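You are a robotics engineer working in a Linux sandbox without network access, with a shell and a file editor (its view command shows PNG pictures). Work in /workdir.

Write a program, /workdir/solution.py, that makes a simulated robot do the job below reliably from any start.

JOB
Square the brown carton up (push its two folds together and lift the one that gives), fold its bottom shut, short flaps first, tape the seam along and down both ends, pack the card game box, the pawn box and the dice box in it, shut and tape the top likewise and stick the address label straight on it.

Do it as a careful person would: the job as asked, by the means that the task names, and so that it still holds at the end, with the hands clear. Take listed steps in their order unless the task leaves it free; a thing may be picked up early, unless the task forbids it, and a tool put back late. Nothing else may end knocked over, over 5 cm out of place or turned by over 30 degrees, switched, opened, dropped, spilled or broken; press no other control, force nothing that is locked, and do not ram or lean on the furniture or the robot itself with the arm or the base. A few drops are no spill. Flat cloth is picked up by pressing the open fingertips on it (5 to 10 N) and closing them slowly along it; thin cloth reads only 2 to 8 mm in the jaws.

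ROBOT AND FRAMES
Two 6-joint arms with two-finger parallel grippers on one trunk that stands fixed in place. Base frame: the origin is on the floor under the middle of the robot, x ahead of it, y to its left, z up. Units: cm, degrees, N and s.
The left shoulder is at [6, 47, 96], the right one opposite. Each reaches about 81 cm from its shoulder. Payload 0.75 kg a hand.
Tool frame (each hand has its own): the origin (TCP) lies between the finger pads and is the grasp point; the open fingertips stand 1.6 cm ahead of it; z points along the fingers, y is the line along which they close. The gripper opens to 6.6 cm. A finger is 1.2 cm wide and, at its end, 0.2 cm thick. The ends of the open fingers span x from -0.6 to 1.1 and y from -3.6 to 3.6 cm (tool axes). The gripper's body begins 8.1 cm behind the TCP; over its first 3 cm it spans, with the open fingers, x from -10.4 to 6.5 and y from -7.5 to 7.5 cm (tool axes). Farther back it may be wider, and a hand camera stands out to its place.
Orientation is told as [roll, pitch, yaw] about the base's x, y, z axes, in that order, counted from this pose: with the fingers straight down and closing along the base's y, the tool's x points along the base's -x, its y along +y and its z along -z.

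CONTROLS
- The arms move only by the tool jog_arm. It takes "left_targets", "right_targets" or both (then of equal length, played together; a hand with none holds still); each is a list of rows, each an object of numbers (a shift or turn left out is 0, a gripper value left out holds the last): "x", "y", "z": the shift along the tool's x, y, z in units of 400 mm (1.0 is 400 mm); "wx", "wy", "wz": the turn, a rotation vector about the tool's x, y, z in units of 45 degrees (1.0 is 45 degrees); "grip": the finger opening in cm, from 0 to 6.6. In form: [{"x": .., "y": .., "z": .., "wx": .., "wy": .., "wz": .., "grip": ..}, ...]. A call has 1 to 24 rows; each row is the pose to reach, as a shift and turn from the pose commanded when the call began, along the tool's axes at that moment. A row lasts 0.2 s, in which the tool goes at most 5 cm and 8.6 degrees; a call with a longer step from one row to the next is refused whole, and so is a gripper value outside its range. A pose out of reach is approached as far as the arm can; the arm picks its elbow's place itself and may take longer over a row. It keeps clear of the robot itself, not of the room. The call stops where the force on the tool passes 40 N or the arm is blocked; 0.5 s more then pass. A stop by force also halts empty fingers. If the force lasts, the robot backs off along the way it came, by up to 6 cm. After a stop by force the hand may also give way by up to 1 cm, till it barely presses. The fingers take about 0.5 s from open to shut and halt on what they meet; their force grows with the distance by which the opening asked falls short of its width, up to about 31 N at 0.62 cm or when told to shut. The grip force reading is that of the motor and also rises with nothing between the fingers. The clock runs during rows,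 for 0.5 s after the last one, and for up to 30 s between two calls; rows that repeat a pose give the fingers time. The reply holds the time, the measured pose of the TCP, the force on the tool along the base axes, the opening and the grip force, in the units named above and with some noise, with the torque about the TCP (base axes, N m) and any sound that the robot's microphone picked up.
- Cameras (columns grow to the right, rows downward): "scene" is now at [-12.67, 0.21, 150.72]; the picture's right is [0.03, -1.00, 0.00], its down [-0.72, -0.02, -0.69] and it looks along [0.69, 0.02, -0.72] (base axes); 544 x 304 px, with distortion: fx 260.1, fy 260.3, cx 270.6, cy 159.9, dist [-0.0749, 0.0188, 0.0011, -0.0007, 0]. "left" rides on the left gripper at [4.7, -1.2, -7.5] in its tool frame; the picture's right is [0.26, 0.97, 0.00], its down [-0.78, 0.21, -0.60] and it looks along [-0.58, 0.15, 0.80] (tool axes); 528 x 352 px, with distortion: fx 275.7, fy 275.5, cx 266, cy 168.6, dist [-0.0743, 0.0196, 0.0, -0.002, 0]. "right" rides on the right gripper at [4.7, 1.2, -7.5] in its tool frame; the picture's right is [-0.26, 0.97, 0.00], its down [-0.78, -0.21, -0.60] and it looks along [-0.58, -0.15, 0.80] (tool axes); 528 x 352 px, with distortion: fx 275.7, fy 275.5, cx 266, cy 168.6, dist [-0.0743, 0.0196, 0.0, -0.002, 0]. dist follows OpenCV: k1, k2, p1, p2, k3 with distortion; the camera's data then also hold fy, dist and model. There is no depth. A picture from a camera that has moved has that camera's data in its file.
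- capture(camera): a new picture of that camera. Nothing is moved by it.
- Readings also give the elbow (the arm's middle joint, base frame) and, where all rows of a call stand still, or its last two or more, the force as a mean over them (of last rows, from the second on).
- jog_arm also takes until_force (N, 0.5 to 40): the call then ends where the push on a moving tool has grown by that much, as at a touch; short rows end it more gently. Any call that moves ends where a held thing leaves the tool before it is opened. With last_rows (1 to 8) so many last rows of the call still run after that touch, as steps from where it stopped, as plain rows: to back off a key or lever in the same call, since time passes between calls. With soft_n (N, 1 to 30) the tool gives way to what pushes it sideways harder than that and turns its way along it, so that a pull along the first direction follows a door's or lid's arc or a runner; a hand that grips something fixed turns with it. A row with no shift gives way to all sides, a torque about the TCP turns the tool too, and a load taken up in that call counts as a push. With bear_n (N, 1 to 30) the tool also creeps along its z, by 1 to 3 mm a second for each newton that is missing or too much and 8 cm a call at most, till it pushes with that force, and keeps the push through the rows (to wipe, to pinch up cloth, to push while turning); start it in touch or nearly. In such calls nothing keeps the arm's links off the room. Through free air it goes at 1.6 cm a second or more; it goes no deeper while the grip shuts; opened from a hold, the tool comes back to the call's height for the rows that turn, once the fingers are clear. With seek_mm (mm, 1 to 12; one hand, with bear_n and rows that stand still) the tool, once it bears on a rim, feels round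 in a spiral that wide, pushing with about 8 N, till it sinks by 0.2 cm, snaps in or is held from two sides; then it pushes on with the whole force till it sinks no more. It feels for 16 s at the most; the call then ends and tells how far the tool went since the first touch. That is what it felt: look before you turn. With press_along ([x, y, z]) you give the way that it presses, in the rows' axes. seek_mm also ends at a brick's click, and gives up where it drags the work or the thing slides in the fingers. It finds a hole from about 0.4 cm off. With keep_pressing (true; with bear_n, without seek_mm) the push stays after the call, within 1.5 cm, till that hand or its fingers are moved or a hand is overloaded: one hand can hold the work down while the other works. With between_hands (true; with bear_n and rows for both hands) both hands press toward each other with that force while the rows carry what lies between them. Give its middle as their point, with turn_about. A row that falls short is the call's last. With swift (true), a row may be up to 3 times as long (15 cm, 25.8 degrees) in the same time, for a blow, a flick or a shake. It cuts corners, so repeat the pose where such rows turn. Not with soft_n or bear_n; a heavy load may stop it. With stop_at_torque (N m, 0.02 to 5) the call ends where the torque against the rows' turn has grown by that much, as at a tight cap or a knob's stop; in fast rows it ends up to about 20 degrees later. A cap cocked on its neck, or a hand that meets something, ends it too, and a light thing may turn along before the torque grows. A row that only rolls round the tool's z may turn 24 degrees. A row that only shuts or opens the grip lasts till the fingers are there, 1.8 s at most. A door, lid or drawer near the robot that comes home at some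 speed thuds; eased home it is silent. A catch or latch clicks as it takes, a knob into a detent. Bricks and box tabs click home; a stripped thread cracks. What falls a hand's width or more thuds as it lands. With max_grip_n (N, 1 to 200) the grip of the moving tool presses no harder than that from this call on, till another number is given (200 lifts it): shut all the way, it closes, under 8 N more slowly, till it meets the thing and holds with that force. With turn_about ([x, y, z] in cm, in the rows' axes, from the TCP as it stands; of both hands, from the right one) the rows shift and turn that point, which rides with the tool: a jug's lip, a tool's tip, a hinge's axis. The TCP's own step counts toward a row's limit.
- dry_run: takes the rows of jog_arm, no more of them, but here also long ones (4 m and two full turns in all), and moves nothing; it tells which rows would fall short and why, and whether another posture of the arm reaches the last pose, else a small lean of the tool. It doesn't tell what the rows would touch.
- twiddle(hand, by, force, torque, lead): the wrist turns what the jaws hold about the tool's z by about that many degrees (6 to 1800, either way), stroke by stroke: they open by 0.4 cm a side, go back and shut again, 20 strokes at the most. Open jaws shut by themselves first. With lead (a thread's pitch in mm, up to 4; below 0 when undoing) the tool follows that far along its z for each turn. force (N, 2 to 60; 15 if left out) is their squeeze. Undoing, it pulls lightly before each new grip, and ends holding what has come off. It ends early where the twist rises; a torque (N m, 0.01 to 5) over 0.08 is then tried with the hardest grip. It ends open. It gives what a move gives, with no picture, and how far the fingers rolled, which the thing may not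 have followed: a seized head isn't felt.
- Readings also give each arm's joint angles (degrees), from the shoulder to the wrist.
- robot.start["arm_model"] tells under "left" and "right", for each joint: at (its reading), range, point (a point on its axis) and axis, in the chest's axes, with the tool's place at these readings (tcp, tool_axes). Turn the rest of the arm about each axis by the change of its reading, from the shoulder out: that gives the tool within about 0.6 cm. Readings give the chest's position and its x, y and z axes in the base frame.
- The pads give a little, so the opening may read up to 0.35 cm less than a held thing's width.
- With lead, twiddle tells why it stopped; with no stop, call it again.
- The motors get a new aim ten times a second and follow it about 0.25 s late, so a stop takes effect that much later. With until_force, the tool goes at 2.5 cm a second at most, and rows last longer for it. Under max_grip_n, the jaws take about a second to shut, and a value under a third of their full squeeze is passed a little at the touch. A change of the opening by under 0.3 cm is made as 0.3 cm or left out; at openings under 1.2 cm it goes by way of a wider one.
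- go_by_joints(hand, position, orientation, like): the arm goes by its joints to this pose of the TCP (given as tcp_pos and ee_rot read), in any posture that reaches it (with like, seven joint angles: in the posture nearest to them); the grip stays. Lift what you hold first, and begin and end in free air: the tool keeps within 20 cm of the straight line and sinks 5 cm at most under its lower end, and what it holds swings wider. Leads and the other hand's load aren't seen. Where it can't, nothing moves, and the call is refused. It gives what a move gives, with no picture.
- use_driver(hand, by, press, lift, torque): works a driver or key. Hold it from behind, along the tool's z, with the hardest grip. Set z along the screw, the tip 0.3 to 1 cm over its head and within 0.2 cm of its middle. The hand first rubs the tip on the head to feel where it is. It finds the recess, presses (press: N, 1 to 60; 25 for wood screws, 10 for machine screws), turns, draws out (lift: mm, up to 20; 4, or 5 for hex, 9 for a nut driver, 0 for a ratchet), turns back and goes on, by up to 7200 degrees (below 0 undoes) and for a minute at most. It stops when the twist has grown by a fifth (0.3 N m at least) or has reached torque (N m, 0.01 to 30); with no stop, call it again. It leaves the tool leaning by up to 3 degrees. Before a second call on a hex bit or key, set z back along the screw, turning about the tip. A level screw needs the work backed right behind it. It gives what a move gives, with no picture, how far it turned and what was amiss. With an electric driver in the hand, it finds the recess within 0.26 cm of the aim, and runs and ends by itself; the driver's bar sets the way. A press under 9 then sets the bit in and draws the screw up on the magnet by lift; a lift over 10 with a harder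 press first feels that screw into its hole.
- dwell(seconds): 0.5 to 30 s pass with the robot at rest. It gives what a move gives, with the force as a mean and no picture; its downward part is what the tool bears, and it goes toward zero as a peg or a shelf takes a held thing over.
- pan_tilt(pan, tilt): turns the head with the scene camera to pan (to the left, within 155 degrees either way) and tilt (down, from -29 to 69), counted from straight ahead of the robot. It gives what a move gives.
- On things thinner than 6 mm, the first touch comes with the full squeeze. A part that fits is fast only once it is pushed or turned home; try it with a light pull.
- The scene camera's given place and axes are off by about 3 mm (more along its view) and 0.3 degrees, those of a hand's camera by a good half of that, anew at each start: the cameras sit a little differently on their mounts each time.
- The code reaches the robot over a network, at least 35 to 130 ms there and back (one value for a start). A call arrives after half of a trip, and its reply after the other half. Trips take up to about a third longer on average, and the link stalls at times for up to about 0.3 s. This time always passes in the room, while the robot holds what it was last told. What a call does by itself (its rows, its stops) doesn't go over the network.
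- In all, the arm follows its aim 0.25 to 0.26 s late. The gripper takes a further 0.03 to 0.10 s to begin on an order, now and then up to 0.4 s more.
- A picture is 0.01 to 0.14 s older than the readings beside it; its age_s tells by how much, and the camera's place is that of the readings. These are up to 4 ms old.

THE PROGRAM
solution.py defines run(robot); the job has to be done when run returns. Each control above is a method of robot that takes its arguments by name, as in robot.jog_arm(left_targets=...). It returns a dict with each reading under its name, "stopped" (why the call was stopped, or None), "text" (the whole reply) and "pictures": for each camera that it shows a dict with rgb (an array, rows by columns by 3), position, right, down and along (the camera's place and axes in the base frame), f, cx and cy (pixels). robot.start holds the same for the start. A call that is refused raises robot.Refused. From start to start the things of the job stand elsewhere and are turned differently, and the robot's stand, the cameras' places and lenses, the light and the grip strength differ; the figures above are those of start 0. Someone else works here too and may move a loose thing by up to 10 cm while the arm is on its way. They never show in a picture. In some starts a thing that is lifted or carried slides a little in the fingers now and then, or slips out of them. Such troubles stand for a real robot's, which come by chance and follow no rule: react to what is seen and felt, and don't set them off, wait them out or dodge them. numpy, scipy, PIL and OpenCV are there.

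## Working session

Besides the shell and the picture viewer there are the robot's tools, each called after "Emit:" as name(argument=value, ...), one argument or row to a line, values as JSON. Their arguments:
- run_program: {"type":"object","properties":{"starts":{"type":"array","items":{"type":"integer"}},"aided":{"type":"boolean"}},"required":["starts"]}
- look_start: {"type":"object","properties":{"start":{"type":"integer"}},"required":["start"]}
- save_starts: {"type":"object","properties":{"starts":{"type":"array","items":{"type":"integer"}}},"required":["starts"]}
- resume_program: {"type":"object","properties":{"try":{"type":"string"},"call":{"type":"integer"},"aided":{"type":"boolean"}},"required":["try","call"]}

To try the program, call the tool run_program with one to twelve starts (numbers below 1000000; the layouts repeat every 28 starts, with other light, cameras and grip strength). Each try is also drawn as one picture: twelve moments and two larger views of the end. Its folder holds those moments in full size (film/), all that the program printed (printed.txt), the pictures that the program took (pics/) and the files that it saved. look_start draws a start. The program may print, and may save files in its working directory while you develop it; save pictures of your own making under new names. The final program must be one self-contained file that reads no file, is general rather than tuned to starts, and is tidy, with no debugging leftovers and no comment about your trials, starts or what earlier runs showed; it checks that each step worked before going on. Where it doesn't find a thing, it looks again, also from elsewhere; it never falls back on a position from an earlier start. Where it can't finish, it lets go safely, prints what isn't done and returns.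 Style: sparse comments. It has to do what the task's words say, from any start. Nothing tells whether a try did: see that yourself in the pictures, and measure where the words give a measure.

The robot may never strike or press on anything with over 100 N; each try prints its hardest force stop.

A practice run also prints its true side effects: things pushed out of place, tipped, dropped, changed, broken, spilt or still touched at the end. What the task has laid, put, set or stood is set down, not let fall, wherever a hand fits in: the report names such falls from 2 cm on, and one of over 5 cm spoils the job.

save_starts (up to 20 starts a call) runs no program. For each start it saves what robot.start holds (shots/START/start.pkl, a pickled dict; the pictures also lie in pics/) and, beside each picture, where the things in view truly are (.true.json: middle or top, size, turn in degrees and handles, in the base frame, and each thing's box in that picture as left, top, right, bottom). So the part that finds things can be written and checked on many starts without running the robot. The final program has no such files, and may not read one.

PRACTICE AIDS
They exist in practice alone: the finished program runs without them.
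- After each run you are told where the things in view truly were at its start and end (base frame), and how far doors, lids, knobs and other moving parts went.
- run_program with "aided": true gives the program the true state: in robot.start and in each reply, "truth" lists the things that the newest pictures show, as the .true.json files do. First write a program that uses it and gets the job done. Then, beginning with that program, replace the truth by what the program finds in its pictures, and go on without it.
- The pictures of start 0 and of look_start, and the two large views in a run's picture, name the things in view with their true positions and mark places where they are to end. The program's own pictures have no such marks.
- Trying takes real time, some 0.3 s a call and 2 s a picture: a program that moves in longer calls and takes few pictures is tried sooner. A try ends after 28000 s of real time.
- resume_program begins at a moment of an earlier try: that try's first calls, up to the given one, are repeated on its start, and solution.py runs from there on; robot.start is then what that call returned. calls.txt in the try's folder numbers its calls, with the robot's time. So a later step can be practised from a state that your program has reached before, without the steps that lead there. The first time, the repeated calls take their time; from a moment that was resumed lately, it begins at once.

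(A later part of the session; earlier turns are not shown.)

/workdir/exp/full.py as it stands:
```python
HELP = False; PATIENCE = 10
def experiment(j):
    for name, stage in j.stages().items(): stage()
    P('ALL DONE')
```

```bash
cd /workdir; ./lg 094_start90 | cut -c1-170 | head -24; cat tapes | head -20; ./tapes $(ls runs | grep "^093_" | tr '\n' ' ')
```

```text
runs/094_start90
[481] scores [np.float64(2329.0), np.float64(2235.0), np.float64(2381.0), np.float64(2337.0), np.float64(2384.0)]
[481] see [40.9 -19.1 81.2] yaw -21.6 th 92.4 [94 94 27 54] q0.97 err [0 -0.4] 0.4 th+0 [-1 4 2 6]
[481] swivel unusual [94 94 27 54] [27 0 -21.58]
[483] see [40.9 -19.1 81.2] yaw -21.5 th 92.4 [94 94 27 54] q0.96 err [0 -0.4] 0.6 th+0 [-1 4 2 6]
[485] r tip [43.1 -13.7 91.2] miss [0 -0 0 0.1 0.1 0.1] F [-2.8 -2 -0.2] w 0.23
[491] see [42.6 -14.1 81.2] yaw -32.0 th 92.4 [94 94 27 54] q0.94 
[494] see [42.7 -14.1 81.2] yaw -32.1 th 90.9 [94 94 27 54] q0.94 err [-0.1 -0.4] -0.1 th-1 [-1 4 2 6]
[501] lag 8:-0.1 20:-0.2 35:-0.5 50:-0.4 70:-0.1 90:1.0
[502] see [42.3 -14.2 81.2] yaw -30.7 th 92.4 [94 94 90 90] q0.90 err [-0.3 -0.2] 0.9 th+0 [-1 4 -0 -0]
[505] l tip [38.4 -11.3 87.6] miss [-0.3 -0.5 0.2 0.4 0.3 0.8] F [6.1 -4.3 12.1] w 6.53
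[507] see [42.4 -14.4 81.2] yaw -30.9 th 92.4 [94 94 90 90] q0.89 err [-0.2 -0.3] 0.6 th+0 [-1 3 -0 -0]
[508] gun (0, 0)
[510] see tape gun q0.93 err [0.4 0.3] 1 
[510] gun (0, 0)
[514] see tape gun q0.90 err [0.5 0.3] 1 
[516] r tip [48.1 -45.7 76.9] miss [0.2 0.2 -0.6 -0.1 0 -0.2] F [0.3 -0.8 1.2] w 2.21
[522] handle 2.1
[522] G roller [-0.5 -0.4 -0.4] turn [2 2 -1] 2.16
[529] far f4.8 sk4 sl0.0 y-0.3 (12.5,0.0,-3.5) (12.6,0.3,-3.6)R (12.5,0.6,-1.2)R
[546] top f4.8 sk0 sl-0.2 y0.0 (8.3,0.5,1.5) (8.5,0.5,1.5)R (6.0,0.5,1.5)R (3.3,0.6,1.4)R (0.5,0.7,1.5)R (-2.3,0.8,1.4)R (-4.7,0.5,1.5)R (-6.8,0.6,1.4)R (-9.8,0.8,1.4)R
[554] near f5.4 sk0 sl-0.7 y0.4 (-12.7,0.7,-1.2) (-12.8,0.7,-1.6)R (-12.8,0.7,-4.2)R
[557] SOUND heard: snap
[559] G roller [-0.4 -1.2 -0.7] turn [-0 2 -3] 2.19
#!/usr/bin/env python3
# tapes run... : scene crops after each taping -> tmp/m.png
from lib import *
tiles = []
for run in sys.argv[1:]:
    d = load(run)
    for n in [e['n'] for e in d['log'] if e['call'] == 'capture' and e['fn'][-4:-2] == ['seal', 'see_carton']]:
        j, cam = snap(run, n); c = cam.project(j.carton.rim.p - 4 * Z); k = 2.3; size = 280
        im = cv2.warpAffine(cam.image, np.c_[np.eye(2) * k, size / 2 - k * c], (size, size), flags=cv2.INTER_CUBIC)
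        im = (255 * (im.clip(0, 255) / 255) ** 0.7).astype(np.uint8); cv2.putText(im, f'{run}:{n}', (3, 14), 0, 0.5, (255, 255, 0), 1); tiles.append(im)
    load.cache_clear()
sheet(tiles, min(6, len(tiles)))
```

View /workdir/tmp/m.png

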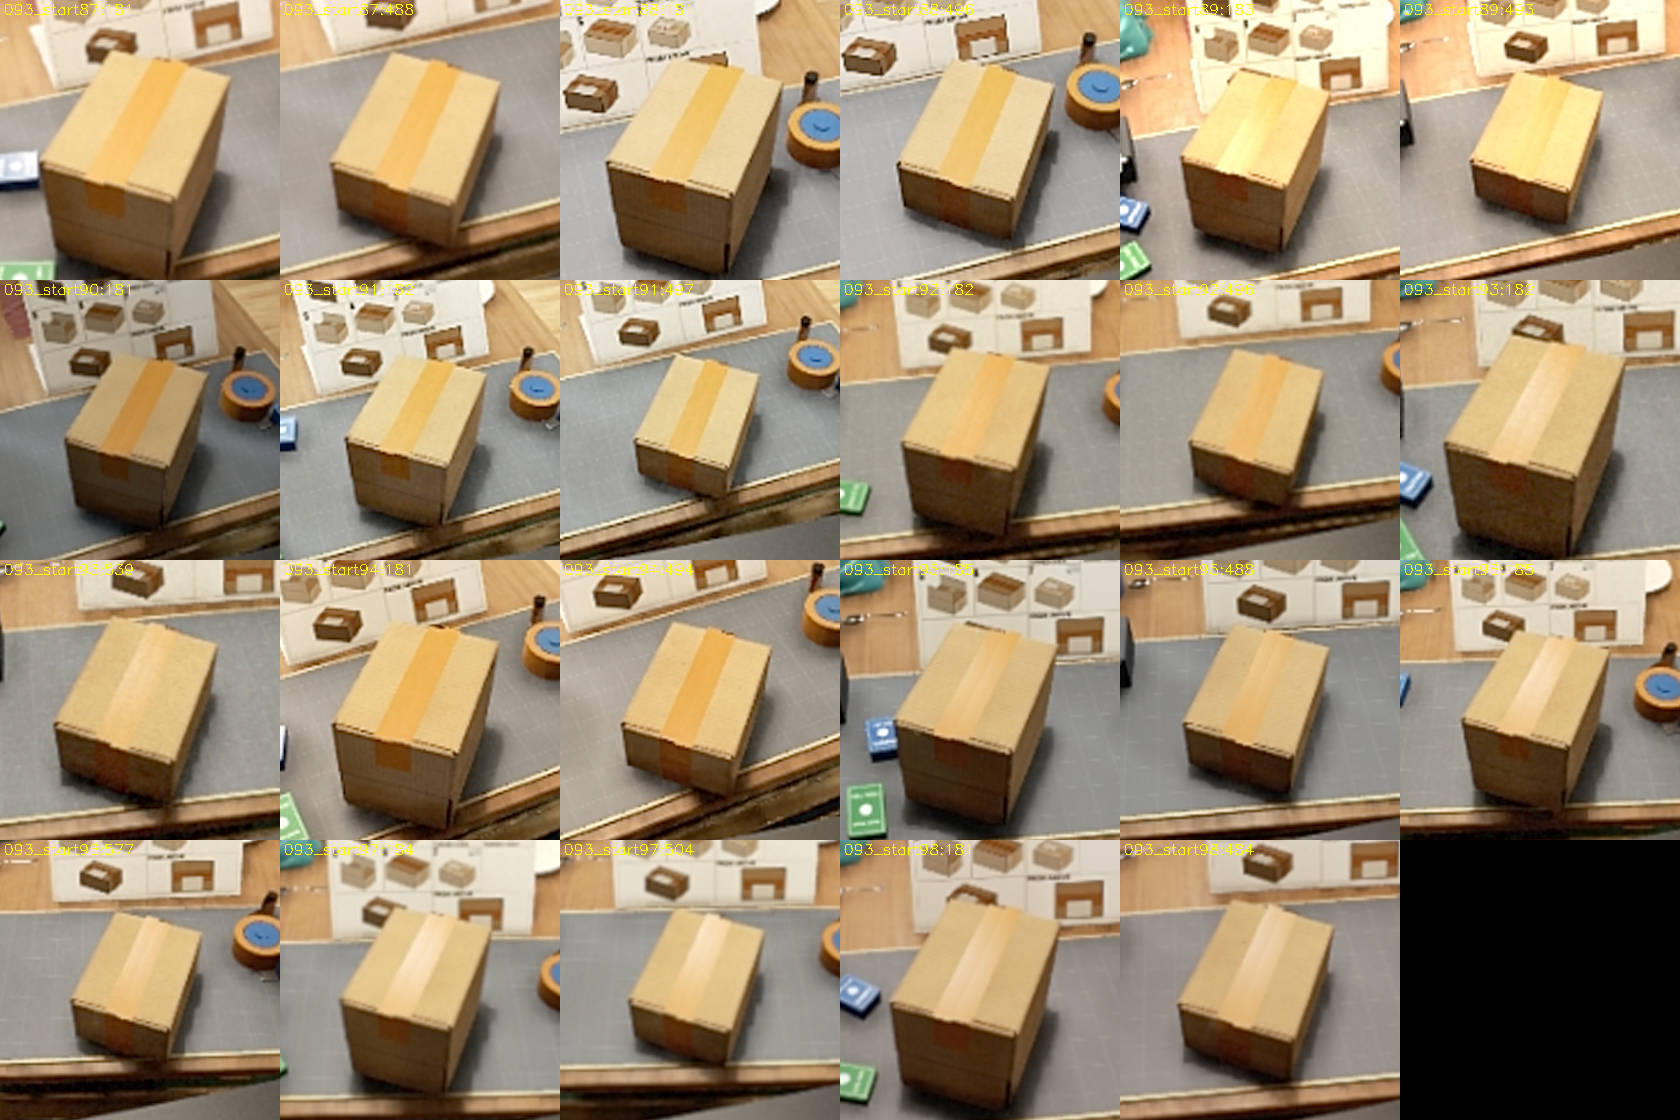

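```bash
cd /workdir
./mk exp/full.py | tail -3
```

```text
(no output)
```

Emit:
run_program(
  starts=[90,99,100,101,102,103,112,113,114,115,116,117],
  aided=true,
)

```text
start 90: the program ran to its end; ended at 966 s after 576 calls; force stops 0; side effects: none; picture: runs/095_start90/film.png
truly, at the start (base frame, cm): brown carton middle [44.6, -4.2, 76.1], turned -83.0 degrees; card game box middle [32.9, 15.3, 77.0], turned 49.0 degrees; brown carton inside top [40.2, -4.7, 84.2], turned -83.0 degrees; pawn box middle [43.5, 25.5, 77.4], turned 27.0 degrees; dice box middle [27.5, 28.3, 76.9], turned -156.0 degrees; address label middle [52.3, 24.4, 83.4], turned -83.0 degrees; brown carton left bottom flap middle [35.6, -2.2, 76.7], turned to 0.0 degrees (shut 90.0, open 0.0); brown carton front bottom flap middle [35.6, -5.3, 76.1], turned to 0.0 degrees (shut 90.0, open 0.0); brown carton left wall middle [44.3, -1.2, 76.7], turned to 2.0 degrees (shut 90.0, open 0.0); brown carton back bottom flap middle [37.4, -21.1, 77.0], turned to 0.0 degrees (shut 90.0, open 0.0); packing board middle [47.6, -11.9, 75.4], turned -83.0 degrees; brown carton back wall middle [46.5, -20.1, 77.0], turned to 178.0 degrees (shut 90.0, open 0.0); brown carton left top flap middle [53.0, -0.2, 76.7], turned to 0.0 degrees (shut 90.0, open 0.0); brown carton front top flap middle [53.7, -3.1, 76.1], turned to 0.0 degrees (shut 90.0, open 0.0); brown carton back top flap middle [55.6, -19.0, 77.0], turned to 0.0 degrees (shut 90.0, open 0.0); label feeder middle [54.9, 24.7, 79.6], turned -83.0 degrees
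truly, at the end (base frame, cm): brown carton middle [37.4, -19.9, 81.1], turned 144.0 degrees; address label middle [44.6, -10.0, 86.4], turned -125.0 degrees; blue tape gun middle [51.0, -43.4, 78.8], turned 18.0 degrees
truly, parts that move: brown carton left bottom flap turns from 90 (shut) to 0 (open) degrees: 0 at the start, 0 to 158 on the way, 89.8 at the end; brown carton front bottom flap turns from 90 (shut) to 0 (open) degrees: 0 at the start, 0 to 90.5 on the way, 90 at the end; brown carton left wall turns from 90 (shut) to 0 (open) degrees: 2 at the start, 2 to 135 on the way, 92 at the end; brown carton back bottom flap turns from 90 (shut) to 0 (open) degrees: 0 at the start, -2.4 to 90.4 on the way, 90.1 at the end; brown carton back wall turns from 90 (shut) to 0 (open) degrees: 178 at the start, 45 to 178 on the way, 88 at the end; brown carton left top flap turns from 90 (shut) to 0 (open) degrees: 0 at the start, 0 to 155.6 on the way, 94.4 at the end; brown carton front top flap turns from 90 (shut) to 0 (open) degrees: 0 at the start, -4.1 to 90.5 on the way, 90.3 at the end; brown carton back top flap turns from 90 (shut) to 0 (open) degrees: 0 at the start, -0.7 to 90.4 on the way, 90.4 at the end

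start 99: the program ran to its end; ended at 957 s after 579 calls; force stops 0; side effects: none; picture: runs/095_start99/film.png
truly, at the start (base frame, cm): brown carton middle [44.2, -1.5, 76.1], turned -80.0 degrees; card game box middle [30.9, 13.9, 77.0], turned -77.0 degrees; brown carton inside top [39.8, -2.3, 84.2], turned -80.0 degrees; pawn box middle [39.7, 26.7, 77.4], turned -65.0 degrees; dice box middle [28.3, 30.5, 76.9], turned 56.0 degrees; address label middle [50.4, 27.4, 83.4], turned -80.0 degrees; brown carton left bottom flap middle [35.1, -0.1, 76.7], turned to 0.0 degrees (shut 90.0, open 0.0); brown carton front bottom flap middle [35.2, -3.1, 76.1], turned to 0.0 degrees (shut 90.0, open 0.0); brown carton left wall middle [43.7, 1.4, 76.7], turned to 2.0 degrees (shut 90.0, open 0.0); packing board middle [47.5, -9.1, 75.4], turned -80.0 degrees; brown carton back bottom flap middle [37.9, -18.9, 77.0], turned to 0.0 degrees (shut 90.0, open 0.0); brown carton left top flap middle [52.3, 2.9, 76.7], turned to 0.0 degrees (shut 90.0, open 0.0); brown carton back wall middle [46.9, -17.3, 77.0], turned to 178.0 degrees (shut 90.0, open 0.0); brown carton front top flap middle [53.2, 0.0, 76.1], turned to 0.0 degrees (shut 90.0, open 0.0); brown carton back top flap middle [55.9, -15.8, 77.0], turned to 0.0 degrees (shut 90.0, open 0.0); label feeder middle [52.9, 27.9, 79.6], turned -80.0 degrees
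truly, at the end (base frame, cm): brown carton middle [38.5, -20.8, 81.1], turned 146.0 degrees; address label middle [45.4, -11.0, 86.4], turned -124.0 degrees
truly, parts that move: brown carton left bottom flap turns from 90 (shut) to 0 (open) degrees: 0 at the start, 0 to 158.9 on the way, 89.8 at the end; brown carton front bottom flap turns from 90 (shut) to 0 (open) degrees: 0 at the start, 0 to 90.4 on the way, 90 at the end; brown carton left wall turns from 90 (shut) to 0 (open) degrees: 2 at the start, 2 to 135 on the way, 92.1 at the end; brown carton back bottom flap turns from 90 (shut) to 0 (open) degrees: 0 at the start, -2.7 to 90.4 on the way, 90 at the end; brown carton left top flap turns from 90 (shut) to 0 (open) degrees: 0 at the start, 0 to 156.6 on the way, 95.1 at the end; brown carton back wall turns from 90 (shut) to 0 (open) degrees: 178 at the start, 45 to 178 on the way, 87.9 at the end; brown carton front top flap turns from 90 (shut) to 0 (open) degrees: 0 at the start, -4.4 to 90.5 on the way, 90.4 at the end; brown carton back top flap turns from 90 (shut) to 0 (open) degrees: 0 at the start, -2.4 to 90.4 on the way, 90.4 at the end

start 100: the program ran to its end; ended at 947 s after 569 calls; force stops 0; side effects: none; picture: runs/095_start100/film.png
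truly, at the start (base frame, cm): brown carton middle [46.7, -4.0, 76.1], turned -85.0 degrees; card game box middle [30.7, 20.8, 77.0], turned -25.0 degrees; brown carton inside top [42.3, -4.4, 84.2], turned -85.0 degrees; pawn box middle [44.1, 22.4, 77.4], turned -165.0 degrees; dice box middle [35.4, 32.2, 76.7], turned 123.0 degrees; address label middle [55.2, 24.3, 83.4], turned -85.0 degrees; brown carton left bottom flap middle [37.7, -1.8, 76.7], turned to 0.0 degrees (shut 90.0, open 0.0); brown carton front bottom flap middle [37.6, -4.9, 76.1], turned to 0.0 degrees (shut 90.0, open 0.0); brown carton back bottom flap middle [39.0, -20.8, 77.0], turned to 0.0 degrees (shut 90.0, open 0.0); brown carton left wall middle [46.4, -1.0, 76.7], turned to 2.0 degrees (shut 90.0, open 0.0); packing board middle [49.4, -11.8, 75.4], turned -85.0 degrees; brown carton back wall middle [48.1, -20.0, 77.0], turned to 178.0 degrees (shut 90.0, open 0.0); brown carton left top flap middle [55.1, -0.3, 76.7], turned to 0.0 degrees (shut 90.0, open 0.0); label feeder middle [57.8, 24.5, 79.6], turned -85.0 degrees; brown carton front top flap middle [55.8, -3.2, 76.1], turned to 0.0 degrees (shut 90.0, open 0.0); brown carton back top flap middle [57.2, -19.2, 77.0], turned to 0.0 degrees (shut 90.0, open 0.0)
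truly, at the end (base frame, cm): brown carton middle [37.5, -20.2, 81.1], turned 149.0 degrees; address label middle [43.7, -9.9, 86.4], turned -120.0 degrees; blue tape gun middle [52.9, -43.5, 78.8], turned 16.0 degrees
truly, parts that move: brown carton left bottom flap turns from 90 (shut) to 0 (open) degrees: 0 at the start, 0 to 159.9 on the way, 89.8 at the end; brown carton front bottom flap turns from 90 (shut) to 0 (open) degrees: 0 at the start, 0 to 90.4 on the way, 90.1 at the end; brown carton back bottom flap turns from 90 (shut) to 0 (open) degrees: 0 at the start, -2.4 to 90.5 on the way, 90.1 at the end; brown carton left wall turns from 90 (shut) to 0 (open) degrees: 2 at the start, 2 to 135 on the way, 92.1 at the end; brown carton back wall turns from 90 (shut) to 0 (open) degrees: 178 at the start, 45 to 178 on the way, 87.9 at the end; brown carton left top flap turns from 90 (shut) to 0 (open) degrees: 0 at the start, 0 to 156.6 on the way, 95 at the end; brown carton front top flap turns from 90 (shut) to 0 (open) degrees: 0 at the start, -5.6 to 90.4 on the way, 90.3 at the end; brown carton back top flap turns from 90 (shut) to 0 (open) degrees: 0 at the start, -1 to 90.4 on the way, 90.4 at the end

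start 101: the program ran to its end; ended at 968 s after 573 calls; force stops 0; side effects: none; picture: runs/095_start101/film.png
truly, at the start (base frame, cm): brown carton middle [44.6, -8.8, 76.1], turned -84.0 degrees; card game box middle [34.2, 7.5, 77.0], turned 129.0 degrees; brown carton inside top [40.1, -9.3, 84.2], turned -84.0 degrees; pawn box middle [44.9, 8.9, 77.4], turned -167.0 degrees; dice box middle [28.9, 18.2, 76.9], turned 44.0 degrees; address label middle [52.7, 19.7, 83.4], turned -84.0 degrees; brown carton left bottom flap middle [35.6, -6.7, 76.7], turned to 0.0 degrees (shut 90.0, open 0.0); brown carton front bottom flap middle [35.5, -9.7, 76.1], turned to 0.0 degrees (shut 90.0, open 0.0); label feeder middle [55.3, 19.9, 79.6], turned -84.0 degrees; brown carton back bottom flap middle [37.1, -25.6, 77.0], turned to 0.0 degrees (shut 90.0, open 0.0); brown carton left wall middle [44.3, -5.8, 76.7], turned to 2.0 degrees (shut 90.0, open 0.0); packing board middle [47.4, -16.6, 75.4], turned -84.0 degrees; brown carton back wall middle [46.2, -24.7, 77.0], turned to 178.0 degrees (shut 90.0, open 0.0); brown carton left top flap middle [53.0, -4.9, 76.7], turned to 0.0 degrees (shut 90.0, open 0.0); brown carton front top flap middle [53.6, -7.9, 76.1], turned to 0.0 degrees (shut 90.0, open 0.0); brown carton back top flap middle [55.3, -23.8, 77.0], turned to 0.0 degrees (shut 90.0, open 0.0)
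truly, at the end (base frame, cm): brown carton middle [38.2, -20.2, 81.1], turned 147.0 degrees; address label middle [44.9, -10.3, 86.4], turned -123.0 degrees; blue tape gun middle [51.5, -47.5, 78.8], turned 17.0 degrees
truly, parts that move: brown carton left bottom flap turns from 90 (shut) to 0 (open) degrees: 0 at the start, 0 to 158.9 on the way, 89.8 at the end; brown carton front bottom flap turns from 90 (shut) to 0 (open) degrees: 0 at the start, -0.4 to 90.4 on the way, 90.1 at the end; brown carton back bottom flap turns from 90 (shut) to 0 (open) degrees: 0 at the start, -2.3 to 90.5 on the way, 90 at the end; brown carton left wall turns from 90 (shut) to 0 (open) degrees: 2 at the start, 2 to 135 on the way, 92.1 at the end; brown carton back wall turns from 90 (shut) to 0 (open) degrees: 178 at the start, 45 to 178 on the way, 87.9 at the end; brown carton left top flap turns from 90 (shut) to 0 (open) degrees: 0 at the start, 0 to 160.2 on the way, 95.2 at the end; brown carton front top flap turns from 90 (shut) to 0 (open) degrees: 0 at the start, -5.1 to 90.4 on the way, 90.3 at the end; brown carton back top flap turns from 90 (shut) to 0 (open) degrees: 0 at the start, -1.5 to 90.4 on the way, 90.4 at the end

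start 102: the program ran to its end; ended at 121 s after 58 calls; force stops 0; side effects: swap carton back is still touched; swap carton left is still touched; picture: runs/095_start102/film.png
truly, at the start (base frame, cm): card game box middle [42.5, 4.5, 77.0], turned -122.0 degrees; brown carton inside top [45.3, -15.1, 84.2], turned -98.0 degrees; pawn box middle [53.1, 19.2, 77.4], turned 13.0 degrees; dice box middle [40.4, 19.2, 76.9], turned -101.0 degrees; address label middle [64.5, 9.9, 83.4], turned -98.0 degrees; brown carton left bottom flap middle [41.5, -11.5, 76.7], turned to 0.0 degrees (shut 90.0, open 0.0); brown carton front bottom flap middle [40.7, -14.4, 76.1], turned to 0.0 degrees (shut 90.0, open 0.0); brown carton back bottom flap middle [38.4, -30.2, 77.0], turned to 0.0 degrees (shut 90.0, open 0.0); brown carton left wall middle [50.1, -12.7, 76.7], turned to 2.0 degrees (shut 90.0, open 0.0); brown carton back wall middle [47.4, -31.5, 77.0], turned to 178.0 degrees (shut 90.0, open 0.0); packing board middle [50.5, -23.9, 75.4], turned -98.0 degrees; brown carton left top flap middle [58.8, -14.0, 76.7], turned to 0.0 degrees (shut 90.0, open 0.0); brown carton front top flap middle [58.7, -17.0, 76.1], turned to 0.0 degrees (shut 90.0, open 0.0); label feeder middle [67.1, 9.6, 79.6], turned -98.0 degrees; brown carton back top flap middle [56.4, -32.8, 77.0], turned to 0.0 degrees (shut 90.0, open 0.0)
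truly, at the end (base frame, cm): card game box middle [42.8, 11.9, 77.0], turned -97.0 degrees; brown carton inside top [38.3, -3.5, 84.2], turned -98.0 degrees; pawn box middle [53.1, 19.2, 77.4], turned 13.0 degrees; dice box middle [40.4, 19.2, 76.9], turned -101.0 degrees; address label middle [64.5, 9.9, 83.4], turned -98.0 degrees; brown carton left wall middle [43.2, -1.1, 76.7], turned to 2.0 degrees (shut 90.0, open 0.0); brown carton back wall middle [40.6, -19.9, 77.0], turned to 178.0 degrees (shut 90.0, open 0.0); brown carton left bottom flap middle [34.5, 0.1, 76.7], turned to -0.0 degrees (shut 90.0, open 0.0); brown carton back bottom flap middle [31.6, -18.7, 77.0], turned to 0.0 degrees (shut 90.0, open 0.0); brown carton front bottom flap middle [33.7, -2.9, 76.1], turned to 0.2 degrees (shut 90.0, open 0.0); brown carton left top flap middle [51.8, -2.3, 76.7], turned to 0.0 degrees (shut 90.0, open 0.0); brown carton back top flap middle [49.7, -21.2, 77.0], turned to 0.0 degrees (shut 90.0, open 0.0); packing board middle [50.5, -23.9, 75.4], turned -98.0 degrees; brown carton front top flap middle [51.8, -5.3, 76.1], turned to 0.0 degrees (shut 90.0, open 0.0); label feeder middle [67.1, 9.6, 79.6], turned -98.0 degrees; blue tape gun middle [45.4, -55.1, 78.8], turned 2.0 degrees
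truly, parts that move: brown carton left bottom flap turns from 90 (shut) to 0 (open) degrees: 0 at the start, 0 to 0 on the way, -0 at the end; brown carton front bottom flap turns from 90 (shut) to 0 (open) degrees: 0 at the start, 0 to 0.2 on the way, 0.2 at the end; brown carton back bottom flap turns from 90 (shut) to 0 (open) degrees: 0 at the start, 0 to 0 on the way, 0 at the end; brown carton left wall turns from 90 (shut) to 0 (open) degrees: 2 at the start, 2 to 2.1 on the way, 2 at the end; brown carton back wall turns from 90 (shut) to 0 (open) degrees: 178 at the start, 178 to 178 on the way, 178 at the end; brown carton left top flap turns from 90 (shut) to 0 (open) degrees: 0 at the start, 0 to 0 on the way, 0 at the end; brown carton front top flap turns from 90 (shut) to 0 (open) degrees: 0 at the start, 0 to 0 on the way, 0 at the end; brown carton back top flap turns from 90 (shut) to 0 (open) degrees: 0 at the start, 0 to 0 on the way, 0 at the end

start 103: the program ran to its end; ended at 957 s after 597 calls; force stops 0; side effects: none; picture: runs/095_start103/film.png
truly, at the start (base frame, cm): brown carton middle [48.1, -0.5, 76.1], turned -91.0 degrees; card game box middle [37.9, 17.2, 77.0], turned -88.0 degrees; brown carton inside top [43.6, -0.4, 84.2], turned -91.0 degrees; pawn box middle [49.5, 28.3, 77.4], turned -63.0 degrees; dice box middle [35.3, 30.3, 76.9], turned 22.0 degrees; address label middle [59.6, 26.7, 83.4], turned -91.0 degrees; brown carton back bottom flap middle [38.6, -16.3, 77.0], turned to 0.0 degrees (shut 90.0, open 0.0); label feeder middle [62.2, 26.7, 79.6], turned -91.0 degrees; brown carton front bottom flap middle [38.9, -0.3, 76.1], turned to 0.0 degrees (shut 90.0, open 0.0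); brown carton left bottom flap middle [39.4, 2.7, 76.7], turned to 0.0 degrees (shut 90.0, open 0.0); brown carton left wall middle [48.1, 2.5, 76.7], turned to 2.0 degrees (shut 90.0, open 0.0); brown carton back wall middle [47.7, -16.5, 77.0], turned to 178.0 degrees (shut 90.0, open 0.0); packing board middle [49.9, -8.6, 75.4], turned -91.0 degrees; brown carton left top flap middle [56.9, 2.3, 76.7], turned to 0.0 degrees (shut 90.0, open 0.0); brown carton front top flap middle [57.2, -0.7, 76.1], turned to 0.0 degrees (shut 90.0, open 0.0); brown carton back top flap middle [56.9, -16.7, 77.0], turned to 0.0 degrees (shut 90.0, open 0.0)
truly, at the end (base frame, cm): brown carton middle [38.5, -20.9, 81.1], turned 147.0 degrees; address label middle [45.2, -10.7, 86.4], turned -122.0 degrees; blue tape gun middle [49.8, -40.3, 78.8], turned 0.0 degrees; brown carton front top flap middle [40.7, -17.5, 86.2], turned to 90.3 degrees (shut 90.0, open 0.0)
truly, parts that move: brown carton back bottom flap turns from 90 (shut) to 0 (open) degrees: 0 at the start, -2.5 to 90.5 on the way, 90.1 at the end; brown carton front bottom flap turns from 90 (shut) to 0 (open) degrees: 0 at the start, 0 to 90.4 on the way, 90 at the end; brown carton left bottom flap turns from 90 (shut) to 0 (open) degrees: 0 at the start, 0 to 159.4 on the way, 89.8 at the end; brown carton left wall turns from 90 (shut) to 0 (open) degrees: 2 at the start, 2 to 135 on the way, 92.1 at the end; brown carton back wall turns from 90 (shut) to 0 (open) degrees: 178 at the start, 45 to 178 on the way, 87.9 at the end; brown carton left top flap turns from 90 (shut) to 0 (open) degrees: 0 at the start, 0 to 158.2 on the way, 92.8 at the end; brown carton front top flap turns from 90 (shut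) to 0 (open) degrees: 0 at the start, -4.1 to 90.4 on the way, 90.3 at the end; brown carton back top flap turns from 90 (shut) to 0 (open) degrees: 0 at the start, -1.8 to 90.4 on the way, 90.4 at the end

start 112: the program ran to its end; ended at 994 s after 590 calls; force stops 0; side effects: none; picture: runs/095_start112/film.png
truly, at the start (base frame, cm): card game box middle [38.0, 9.3, 77.0], turned -94.0 degrees; brown carton inside top [42.0, -8.8, 84.2], turned -97.0 degrees; pawn box middle [53.7, 5.5, 77.4], turned -16.0 degrees; dice box middle [33.9, 17.3, 76.9], turned -115.0 degrees; address label middle [60.5, 16.8, 83.4], turned -97.0 degrees; brown carton back bottom flap middle [35.6, -24.2, 77.0], turned to 0.0 degrees (shut 90.0, open 0.0); brown carton front bottom flap middle [37.4, -8.3, 76.1], turned to 0.0 degrees (shut 90.0, open 0.0); brown carton left bottom flap middle [38.1, -5.3, 76.7], turned to 0.0 degrees (shut 90.0, open 0.0); brown carton back wall middle [44.6, -25.2, 77.0], turned to 178.0 degrees (shut 90.0, open 0.0); brown carton left wall middle [46.8, -6.3, 76.7], turned to 2.0 degrees (shut 90.0, open 0.0); packing board middle [47.5, -17.5, 75.4], turned -97.0 degrees; brown carton back top flap middle [53.7, -26.2, 77.0], turned to 0.0 degrees (shut 90.0, open 0.0); brown carton left top flap middle [55.5, -7.3, 76.7], turned to 0.0 degrees (shut 90.0, open 0.0); brown carton front top flap middle [55.5, -10.4, 76.1], turned to 0.0 degrees (shut 90.0, open 0.0); label feeder middle [63.1, 16.5, 79.6], turned -97.0 degrees; blue tape gun middle [43.3, -48.8, 78.8], turned 3.0 degrees
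truly, at the end (base frame, cm): brown carton middle [38.5, -20.6, 81.1], turned 148.0 degrees; address label middle [44.9, -10.5, 86.4], turned -121.0 degrees; blue tape gun middle [44.5, -49.3, 78.8], turned -1.0 degrees
truly, parts that move: brown carton back bottom flap turns from 90 (shut) to 0 (open) degrees: 0 at the start, -2.8 to 90.5 on the way, 90.1 at the end; brown carton front bottom flap turns from 90 (shut) to 0 (open) degrees: 0 at the start, -0.1 to 90.4 on the way, 90.1 at the end; brown carton left bottom flap turns from 90 (shut) to 0 (open) degrees: 0 at the start, 0 to 159.6 on the way, 89.8 at the end; brown carton back wall turns from 90 (shut) to 0 (open) degrees: 178 at the start, 45 to 178 on the way, 87.9 at the end; brown carton left wall turns from 90 (shut) to 0 (open) degrees: 2 at the start, 2 to 135 on the way, 92.1 at the end; brown carton back top flap turns from 90 (shut) to 0 (open) degrees: 0 at the start, -1.4 to 90.4 on the way, 90.4 at the end; brown carton left top flap turns from 90 (shut) to 0 (open) degrees: 0 at the start, 0 to 157.8 on the way, 95.8 at the end; brown carton front top flap turns from 90 (shut) to 0 (open) degrees: 0 at the start, -4.8 to 90.4 on the way, 90.3 at the end

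start 113: the program ran to its end; ended at 951 s after 560 calls; force stops 0; side effects: none; picture: runs/095_start113/film.png
truly, at the start (base frame, cm): card game box middle [38.9, 5.6, 77.0], turned -77.0 degrees; brown carton inside top [44.1, -12.8, 84.2], turned -104.0 degrees; pawn box middle [52.5, 20.9, 77.4], turned 122.0 degrees; dice box middle [47.3, 14.3, 76.9], turned -101.0 degrees; address label middle [65.8, 10.1, 83.4], turned -104.0 degrees; brown carton left bottom flap middle [40.7, -8.8, 76.7], turned to 0.0 degrees (shut 90.0, open 0.0); brown carton front bottom flap middle [39.6, -11.6, 76.1], turned to 0.0 degrees (shut 90.0, open 0.0); brown carton back bottom flap middle [35.7, -27.1, 77.0], turned to 0.0 degrees (shut 90.0, open 0.0); brown carton left wall middle [49.2, -10.9, 76.7], turned to 2.0 degrees (shut 90.0, open 0.0); brown carton back wall middle [44.5, -29.4, 77.0], turned to 178.0 degrees (shut 90.0, open 0.0); packing board middle [48.4, -22.1, 75.4], turned -104.0 degrees; label feeder middle [68.4, 9.5, 79.6], turned -104.0 degrees; brown carton left top flap middle [57.7, -13.1, 76.7], turned to 0.0 degrees (shut 90.0, open 0.0)
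truly, at the end (base frame, cm): brown carton middle [38.2, -21.4, 81.1], turned 149.0 degrees; address label middle [44.0, -11.2, 86.4], turned -120.0 degrees; blue tape gun middle [41.4, -52.7, 78.8], turned -5.0 degrees; brown carton front top flap middle [40.3, -17.9, 86.2], turned to 90.3 degrees (shut 90.0, open 0.0)
truly, parts that move: brown carton left bottom flap turns from 90 (shut) to 0 (open) degrees: 0 at the start, 0 to 158.2 on the way, 89.8 at the end; brown carton front bottom flap turns from 90 (shut) to 0 (open) degrees: 0 at the start, 0 to 90.4 on the way, 90.1 at the end; brown carton back bottom flap turns from 90 (shut) to 0 (open) degrees: 0 at the start, -2.6 to 90.4 on the way, 90.1 at the end; brown carton left wall turns from 90 (shut) to 0 (open) degrees: 2 at the start, 2 to 135 on the way, 92.1 at the end; brown carton back wall turns from 90 (shut) to 0 (open) degrees: 178 at the start, 45 to 178 on the way, 87.9 at the end; brown carton left top flap turns from 90 (shut) to 0 (open) degrees: 0 at the start, 0 to 156.5 on the way, 95 at the end; brown carton back top flap turns from 90 (shut) to 0 (open) degrees: 0 at the start, -0.8 to 90.4 on the way, 90.4 at the end; brown carton front top flap turns from 90 (shut) to 0 (open) degrees: 0 at the start, -8.5 to 90.4 on the way, 90.3 at the end

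start 114: the program ran to its end; ended at 979 s after 582 calls; force stops 0; side effects: none; picture: runs/095_start114/film.png
truly, at the start (base frame, cm): brown carton middle [48.9, 2.4, 76.1], turned -75.0 degrees; card game box middle [34.2, 16.6, 77.0], turned -72.0 degrees; brown carton inside top [44.6, 1.2, 84.2], turned -75.0 degrees; pawn box middle [45.4, 19.5, 77.4], turned -72.0 degrees; dice box middle [30.3, 25.0, 76.9], turned 99.0 degrees; address label middle [52.4, 31.8, 83.4], turned -75.0 degrees; label feeder middle [55.0, 32.4, 79.6], turned -75.0 degrees; brown carton front bottom flap middle [40.1, 0.0, 76.1], turned to 0.0 degrees (shut 90.0, open 0.0); brown carton left bottom flap middle [39.7, 3.0, 76.7], turned to 0.0 degrees (shut 90.0, open 0.0); brown carton back bottom flap middle [44.2, -15.4, 77.0], turned to 0.0 degrees (shut 90.0, open 0.0); brown carton left wall middle [48.1, 5.3, 76.7], turned to 2.0 degrees (shut 90.0, open 0.0); brown carton back wall middle [53.0, -13.1, 77.0], turned to 178.0 degrees (shut 90.0, open 0.0); packing board middle [52.9, -4.9, 75.4], turned -75.0 degrees; brown carton left top flap middle [56.6, 7.5, 76.7], turned to 0.0 degrees (shut 90.0, open 0.0); brown carton front top flap middle [57.7, 4.7, 76.1], turned to 0.0 degrees (shut 90.0, open 0.0); brown carton back top flap middle [61.8, -10.7, 77.0], turned to 0.0 degrees (shut 90.0, open 0.0)
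truly, at the end (base frame, cm): brown carton middle [39.2, -18.6, 81.1], turned 144.0 degrees; address label middle [46.3, -8.9, 86.4], turned -125.0 degrees
truly, parts that move: brown carton front bottom flap turns from 90 (shut) to 0 (open) degrees: 0 at the start, 0 to 90.4 on the way, 90.1 at the end; brown carton left bottom flap turns from 90 (shut) to 0 (open) degrees: 0 at the start, 0 to 159.1 on the way, 89.8 at the end; brown carton back bottom flap turns from 90 (shut) to 0 (open) degrees: 0 at the start, -2.6 to 90.5 on the way, 90.1 at the end; brown carton left wall turns from 90 (shut) to 0 (open) degrees: 2 at the start, 2 to 135 on the way, 92.1 at the end; brown carton back wall turns from 90 (shut) to 0 (open) degrees: 178 at the start, 45 to 178 on the way, 87.9 at the end; brown carton left top flap turns from 90 (shut) to 0 (open) degrees: 0 at the start, 0 to 157.9 on the way, 94.8 at the end; brown carton front top flap turns from 90 (shut) to 0 (open) degrees: 0 at the start, -4.5 to 90.4 on the way, 90.3 at the end; brown carton back top flap turns from 90 (shut) to 0 (open) degrees: 0 at the start, -2.3 to 90.4 on the way, 90.4 at the end

start 115: the program ran to its end; ended at 966 s after 567 calls; force stops 0; side effects: none; picture: runs/095_start115/film.png
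truly, at the start (base frame, cm): brown carton middle [45.7, -15.3, 76.1], turned -76.0 degrees; card game box middle [31.8, 3.7, 77.0], turned -12.0 degrees; brown carton inside top [41.4, -16.4, 84.2], turned -76.0 degrees; pawn box middle [50.6, 2.4, 77.4], turned -6.0 degrees; dice box middle [36.0, 21.2, 76.9], turned 96.0 degrees; address label middle [56.5, 15.9, 83.4], turned -85.0 degrees; brown carton front bottom flap middle [36.9, -17.5, 76.1], turned to 0.0 degrees (shut 90.0, open 0.0); brown carton left bottom flap middle [36.5, -14.5, 76.7], turned to 0.0 degrees (shut 90.0, open 0.0); brown carton left wall middle [45.0, -12.3, 76.7], turned to 2.0 degrees (shut 90.0, open 0.0); brown carton back bottom flap middle [40.8, -33.0, 77.0], turned to 0.0 degrees (shut 90.0, open 0.0); brown carton back wall middle [49.6, -30.8, 77.0], turned to 178.0 degrees (shut 90.0, open 0.0); packing board middle [50.4, -20.2, 75.4], turned -85.0 degrees; brown carton left top flap middle [53.4, -10.2, 76.7], turned to 0.0 degrees (shut 90.0, open 0.0); brown carton front top flap middle [54.6, -13.0, 76.1], turned to 0.0 degrees (shut 90.0, open 0.0); brown carton back top flap middle [58.5, -28.5, 77.0], turned to 0.0 degrees (shut 90.0, open 0.0); label feeder middle [59.0, 16.1, 79.6], turned -85.0 degrees
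truly, at the end (base frame, cm): brown carton middle [39.0, -20.5, 81.1], turned 148.0 degrees; address label middle [45.6, -10.2, 86.4], turned -122.0 degrees; blue tape gun middle [52.5, -51.7, 78.8], turned 17.0 degrees
truly, parts that move: brown carton front bottom flap turns from 90 (shut) to 0 (open) degrees: 0 at the start, 0 to 90.4 on the way, 90.1 at the end; brown carton left bottom flap turns from 90 (shut) to 0 (open) degrees: 0 at the start, 0 to 157.1 on the way, 89.8 at the end; brown carton left wall turns from 90 (shut) to 0 (open) degrees: 2 at the start, 2 to 135 on the way, 92.1 at the end; brown carton back bottom flap turns from 90 (shut) to 0 (open) degrees: 0 at the start, -2.7 to 90.4 on the way, 90.1 at the end; brown carton back wall turns from 90 (shut) to 0 (open) degrees: 178 at the start, 45 to 178 on the way, 87.9 at the end; brown carton left top flap turns from 90 (shut) to 0 (open) degrees: 0 at the start, 0 to 155.4 on the way, 94.2 at the end; brown carton front top flap turns from 90 (shut) to 0 (open) degrees: 0 at the start, -4.2 to 90.5 on the way, 90.3 at the end; brown carton back top flap turns from 90 (shut) to 0 (open) degrees: 0 at the start, -1.5 to 90.4 on the way, 90.4 at the end

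start 116: the program ran to its end; ended at 1024 s after 608 calls; force stops 0; side effects: none; picture: runs/095_start116/film.png
truly, at the start (base frame, cm): brown carton middle [42.6, 0.4, 76.1], turned -86.0 degrees; card game box middle [26.3, 18.7, 77.0], turned 16.0 degrees; brown carton inside top [38.2, 0.1, 84.2], turned -86.0 degrees; pawn box middle [42.5, 17.9, 77.4], turned -83.0 degrees; dice box middle [30.6, 28.6, 76.9], turned 96.0 degrees; address label middle [51.8, 28.5, 83.4], turned -86.0 degrees; brown carton front bottom flap middle [33.5, -0.2, 76.1], turned to 0.0 degrees (shut 90.0, open 0.0); brown carton left bottom flap middle [33.7, 2.8, 76.7], turned to 0.0 degrees (shut 90.0, open 0.0); brown carton back bottom flap middle [34.5, -16.2, 77.0], turned to 0.0 degrees (shut 90.0, open 0.0); brown carton left wall middle [42.4, 3.4, 76.7], turned to 2.0 degrees (shut 90.0, open 0.0); packing board middle [45.1, -7.5, 75.4], turned -86.0 degrees; brown carton back wall middle [43.6, -15.6, 77.0], turned to 178.0 degrees (shut 90.0, open 0.0); brown carton left top flap middle [51.1, 3.9, 76.7], turned to 0.0 degrees (shut 90.0, open 0.0); brown carton front top flap middle [51.7, 1.0, 76.1], turned to 0.0 degrees (shut 90.0, open 0.0); brown carton back top flap middle [52.8, -15.0, 77.0], turned to 0.0 degrees (shut 90.0, open 0.0); blue tape gun middle [46.6, -39.1, 78.8], turned 14.0 degrees
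truly, at the end (base frame, cm): brown carton middle [38.1, -20.0, 81.1], turned 146.0 degrees; address label middle [45.1, -10.2, 86.4], turned -124.0 degrees; blue tape gun middle [48.0, -38.9, 78.8], turned 15.0 degrees
truly, parts that move: brown carton front bottom flap turns from 90 (shut) to 0 (open) degrees: 0 at the start, 0 to 90.5 on the way, 90.1 at the end; brown carton left bottom flap turns from 90 (shut) to 0 (open) degrees: 0 at the start, 0 to 158.5 on the way, 89.8 at the end; brown carton back bottom flap turns from 90 (shut) to 0 (open) degrees: 0 at the start, -2.5 to 90.5 on the way, 90.1 at the end; brown carton left wall turns from 90 (shut) to 0 (open) degrees: 2 at the start, 2 to 135 on the way, 92.1 at the end; brown carton back wall turns from 90 (shut) to 0 (open) degrees: 178 at the start, 45 to 178 on the way, 87.9 at the end; brown carton left top flap turns from 90 (shut) to 0 (open) degrees: 0 at the start, 0 to 155.5 on the way, 91.2 at the end; brown carton front top flap turns from 90 (shut) to 0 (open) degrees: 0 at the start, -4.8 to 90.4 on the way, 90.3 at the end; brown carton back top flap turns from 90 (shut) to 0 (open) degrees: 0 at the start, -1.6 to 90.3 on the way, 90.3 at the end

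start 117: the program ran to its end; ended at 993 s after 589 calls; force stops 0; side effects: none; picture: runs/095_start117/film.png
truly, at the start (base frame, cm): brown carton middle [48.7, -11.5, 76.1], turned -91.0 degrees; card game box middle [31.7, 11.2, 77.0], turned -156.0 degrees; brown carton inside top [44.3, -11.5, 84.2], turned -91.0 degrees; pawn box middle [42.0, 9.6, 77.4], turned 151.0 degrees; dice box middle [29.0, 20.7, 76.9], turned -86.0 degrees; address label middle [52.6, 13.1, 83.4], turned -88.0 degrees; brown carton left bottom flap middle [40.0, -8.4, 76.7], turned to 0.0 degrees (shut 90.0, open 0.0); brown carton front bottom flap middle [39.6, -11.4, 76.1], turned to 0.0 degrees (shut 90.0, open 0.0); brown carton back bottom flap middle [39.4, -27.4, 77.0], turned to 0.0 degrees (shut 90.0, open 0.0); brown carton left wall middle [48.8, -8.5, 76.7], turned to 2.0 degrees (shut 90.0, open 0.0); packing board middle [44.8, -22.7, 75.4], turned -88.0 degrees; label feeder middle [55.2, 13.2, 79.6], turned -88.0 degrees; brown carton back wall middle [48.5, -27.5, 77.0], turned to 178.0 degrees (shut 90.0, open 0.0); brown carton left top flap middle [57.5, -8.6, 76.7], turned to 0.0 degrees (shut 90.0, open 0.0); brown carton front top flap middle [57.9, -11.7, 76.1], turned to 0.0 degrees (shut 90.0, open 0.0)
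truly, at the end (base frame, cm): brown carton middle [38.2, -19.8, 81.1], turned 146.0 degrees; address label middle [45.3, -9.8, 86.4], turned -124.0 degrees; blue tape gun middle [45.7, -54.2, 78.8], turned 14.0 degrees
truly, parts that move: brown carton left bottom flap turns from 90 (shut) to 0 (open) degrees: 0 at the start, 0 to 157.5 on the way, 89.8 at the end; brown carton front bottom flap turns from 90 (shut) to 0 (open) degrees: 0 at the start, 0 to 90.4 on the way, 90 at the end; brown carton back bottom flap turns from 90 (shut) to 0 (open) degrees: 0 at the start, -2.8 to 90.4 on the way, 90 at the end; brown carton left wall turns from 90 (shut) to 0 (open) degrees: 2 at the start, 2 to 135 on the way, 92.1 at the end; brown carton back wall turns from 90 (shut) to 0 (open) degrees: 178 at the start, 45 to 178 on the way, 87.9 at the end; brown carton left top flap turns from 90 (shut) to 0 (open) degrees: 0 at the start, 0 to 156.8 on the way, 94.6 at the end; brown carton front top flap turns from 90 (shut) to 0 (open) degrees: 0 at the start, -4.6 to 90.5 on the way, 90.3 at the end; brown carton back top flap turns from 90 (shut) to 0 (open) degrees: 0 at the start, -1.9 to 90.4 on the way, 90.4 at the end
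```

```bash
cd /workdir && ./lqq 095 | head -60 && ./knocks 095 | head -40
```

```text
runs/095_start100
[564] ALL DONE
runs/095_start101
[483] near f5.4 y1.3 (-9.7,0.2,2.7)R (-12.7,0.5,-1.1) (-12.7,0.1,-1.4)R (-12.7,-0.1,-4.3)R
[569] ALL DONE
runs/095_start102
[25] PRINT the fold slipped off the fingers; trying again
[33] see [45.3 -18.7 77.7] yaw 82.6 z [0.99 -0.13 0] th 10.1 [0 0 0 0] q0.98 err [-1.9 0.7] -1.3 th+8 [0 0 0 0]
[36] PRINT the fold slipped off the fingers; trying again
[47] PRINT the fold slipped off the fingers; trying again
[58] Traceback (most recent call last):
@run @experiment @set_up @insist @square_up @press <run_path>.Failed: the fold slipped off the fingers
runs/095_start103
[175] near f5.4 y-0.5 (-12.7,-0.3,-0.7) (-12.8,-0.0,-1.5)R (-12.7,-0.2,-4.7)R
[424] crease 2.02 1.5
[463] see tape gun q0.89 err [0.5 0.6] 2 
[589] ALL DONE
runs/095_start112
[584] ALL DONE
runs/095_start113
[18] see card game box q0.98 err [-0.2 -0.5] 1 
[54] see [42.4 -14.4 89] yaw -59.2 th 103.0 [0 0 0 0] q0.97 err [-0.8 -0.4] 1.0 th+3 [-1 0 -0 -0]
[57] see [42.4 -14.4 89] yaw -59.2 th 103.0 [0 0 0 0] q0.96 err [-0.8 -0.4] 1.1 th+3 [-1 0 -0 -0]
[62] see [42 -14 89] yaw -56.4 th 94.8 [35 35 0 0] q0.83 err [-0.8 -0.6] 3.0 th+4 [-3 -7 -0 -0]
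[423] see [41.2 -15.4 81.2] yaw -26.9 th 90.6 [94 94 90 90] q0.87 err [-1 -0.4] 4.0 th-1 [-1 -0 -0 -0]
[427] see tape gun q0.94 err [0.1 0.7] 2 
[430] see tape gun q0.93 err [-0 0.8] 2 
[492] see label NONE q0.00
[492] PRINT the label has moved; trying again
[516] see [41.6 -15.5 81.2] yaw -27.6 th 92.4 [94 94 90 90] q0.81 err [-0.7 -0.5] 3.3 th+0 [-1 -0 -0 -0]
[560] ALL DONE
runs/095_start114
[410] crease 2.03 1.9
[575] ALL DONE
runs/095_start115
[76] crease 2.02 1.9
[83] see [42.8 -14.6 89] yaw -56.7 th 92.4 [94 63 0 0] q0.95 err [0 -0.2] 2.5 th+1 [-2 -3 -0 -1]
[121] see tape gun q0.91 err [0.3 0.7] 2 
[124] see tape gun q0.89 err [0.3 0.7] 2 
[232] see card game box q0.70 err [-0.3 -0.5] 0 
[560] ALL DONE
runs/095_start116
[252] see card game box q0.62 err [-2.7 -1] 0 
[252] PRINT the card game box has moved; trying again
[469] see tape gun q0.88 err [0.3 0.6] 2 
[597] ALL DONE
runs/095_start117
[87] crease 2.03 1.6
[299] see pawn box q0.82 err [-0.3 -1.1] -89 
[299] PRINT the pawn box has moved; trying again
[456] see tape gun q0.93 err [0.2 0.5] 2 
[459] see tape gun q0.90 err [0.3 0.7] 2 
[585] ALL DONE
runs/095_start90
[18] see pawn box q0.90 err [-0 0] -5 
[319] inside 915
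[572] ALL DONE
runs/095_start99
[572] ALL DONE
095_start102 34 card game box [-0.4 2.4 0. ] set_up insist square_up | 45 card game box [0.2 2. 0. ] set_up insist square_up | 56 card game box [0.5 3. 0. ] set_up insist square_up | force 32 (57, 'left', 'insist square_up move')
095_start114 23 pawn box [0. 0.5 0. ] set_up insist square_up
```

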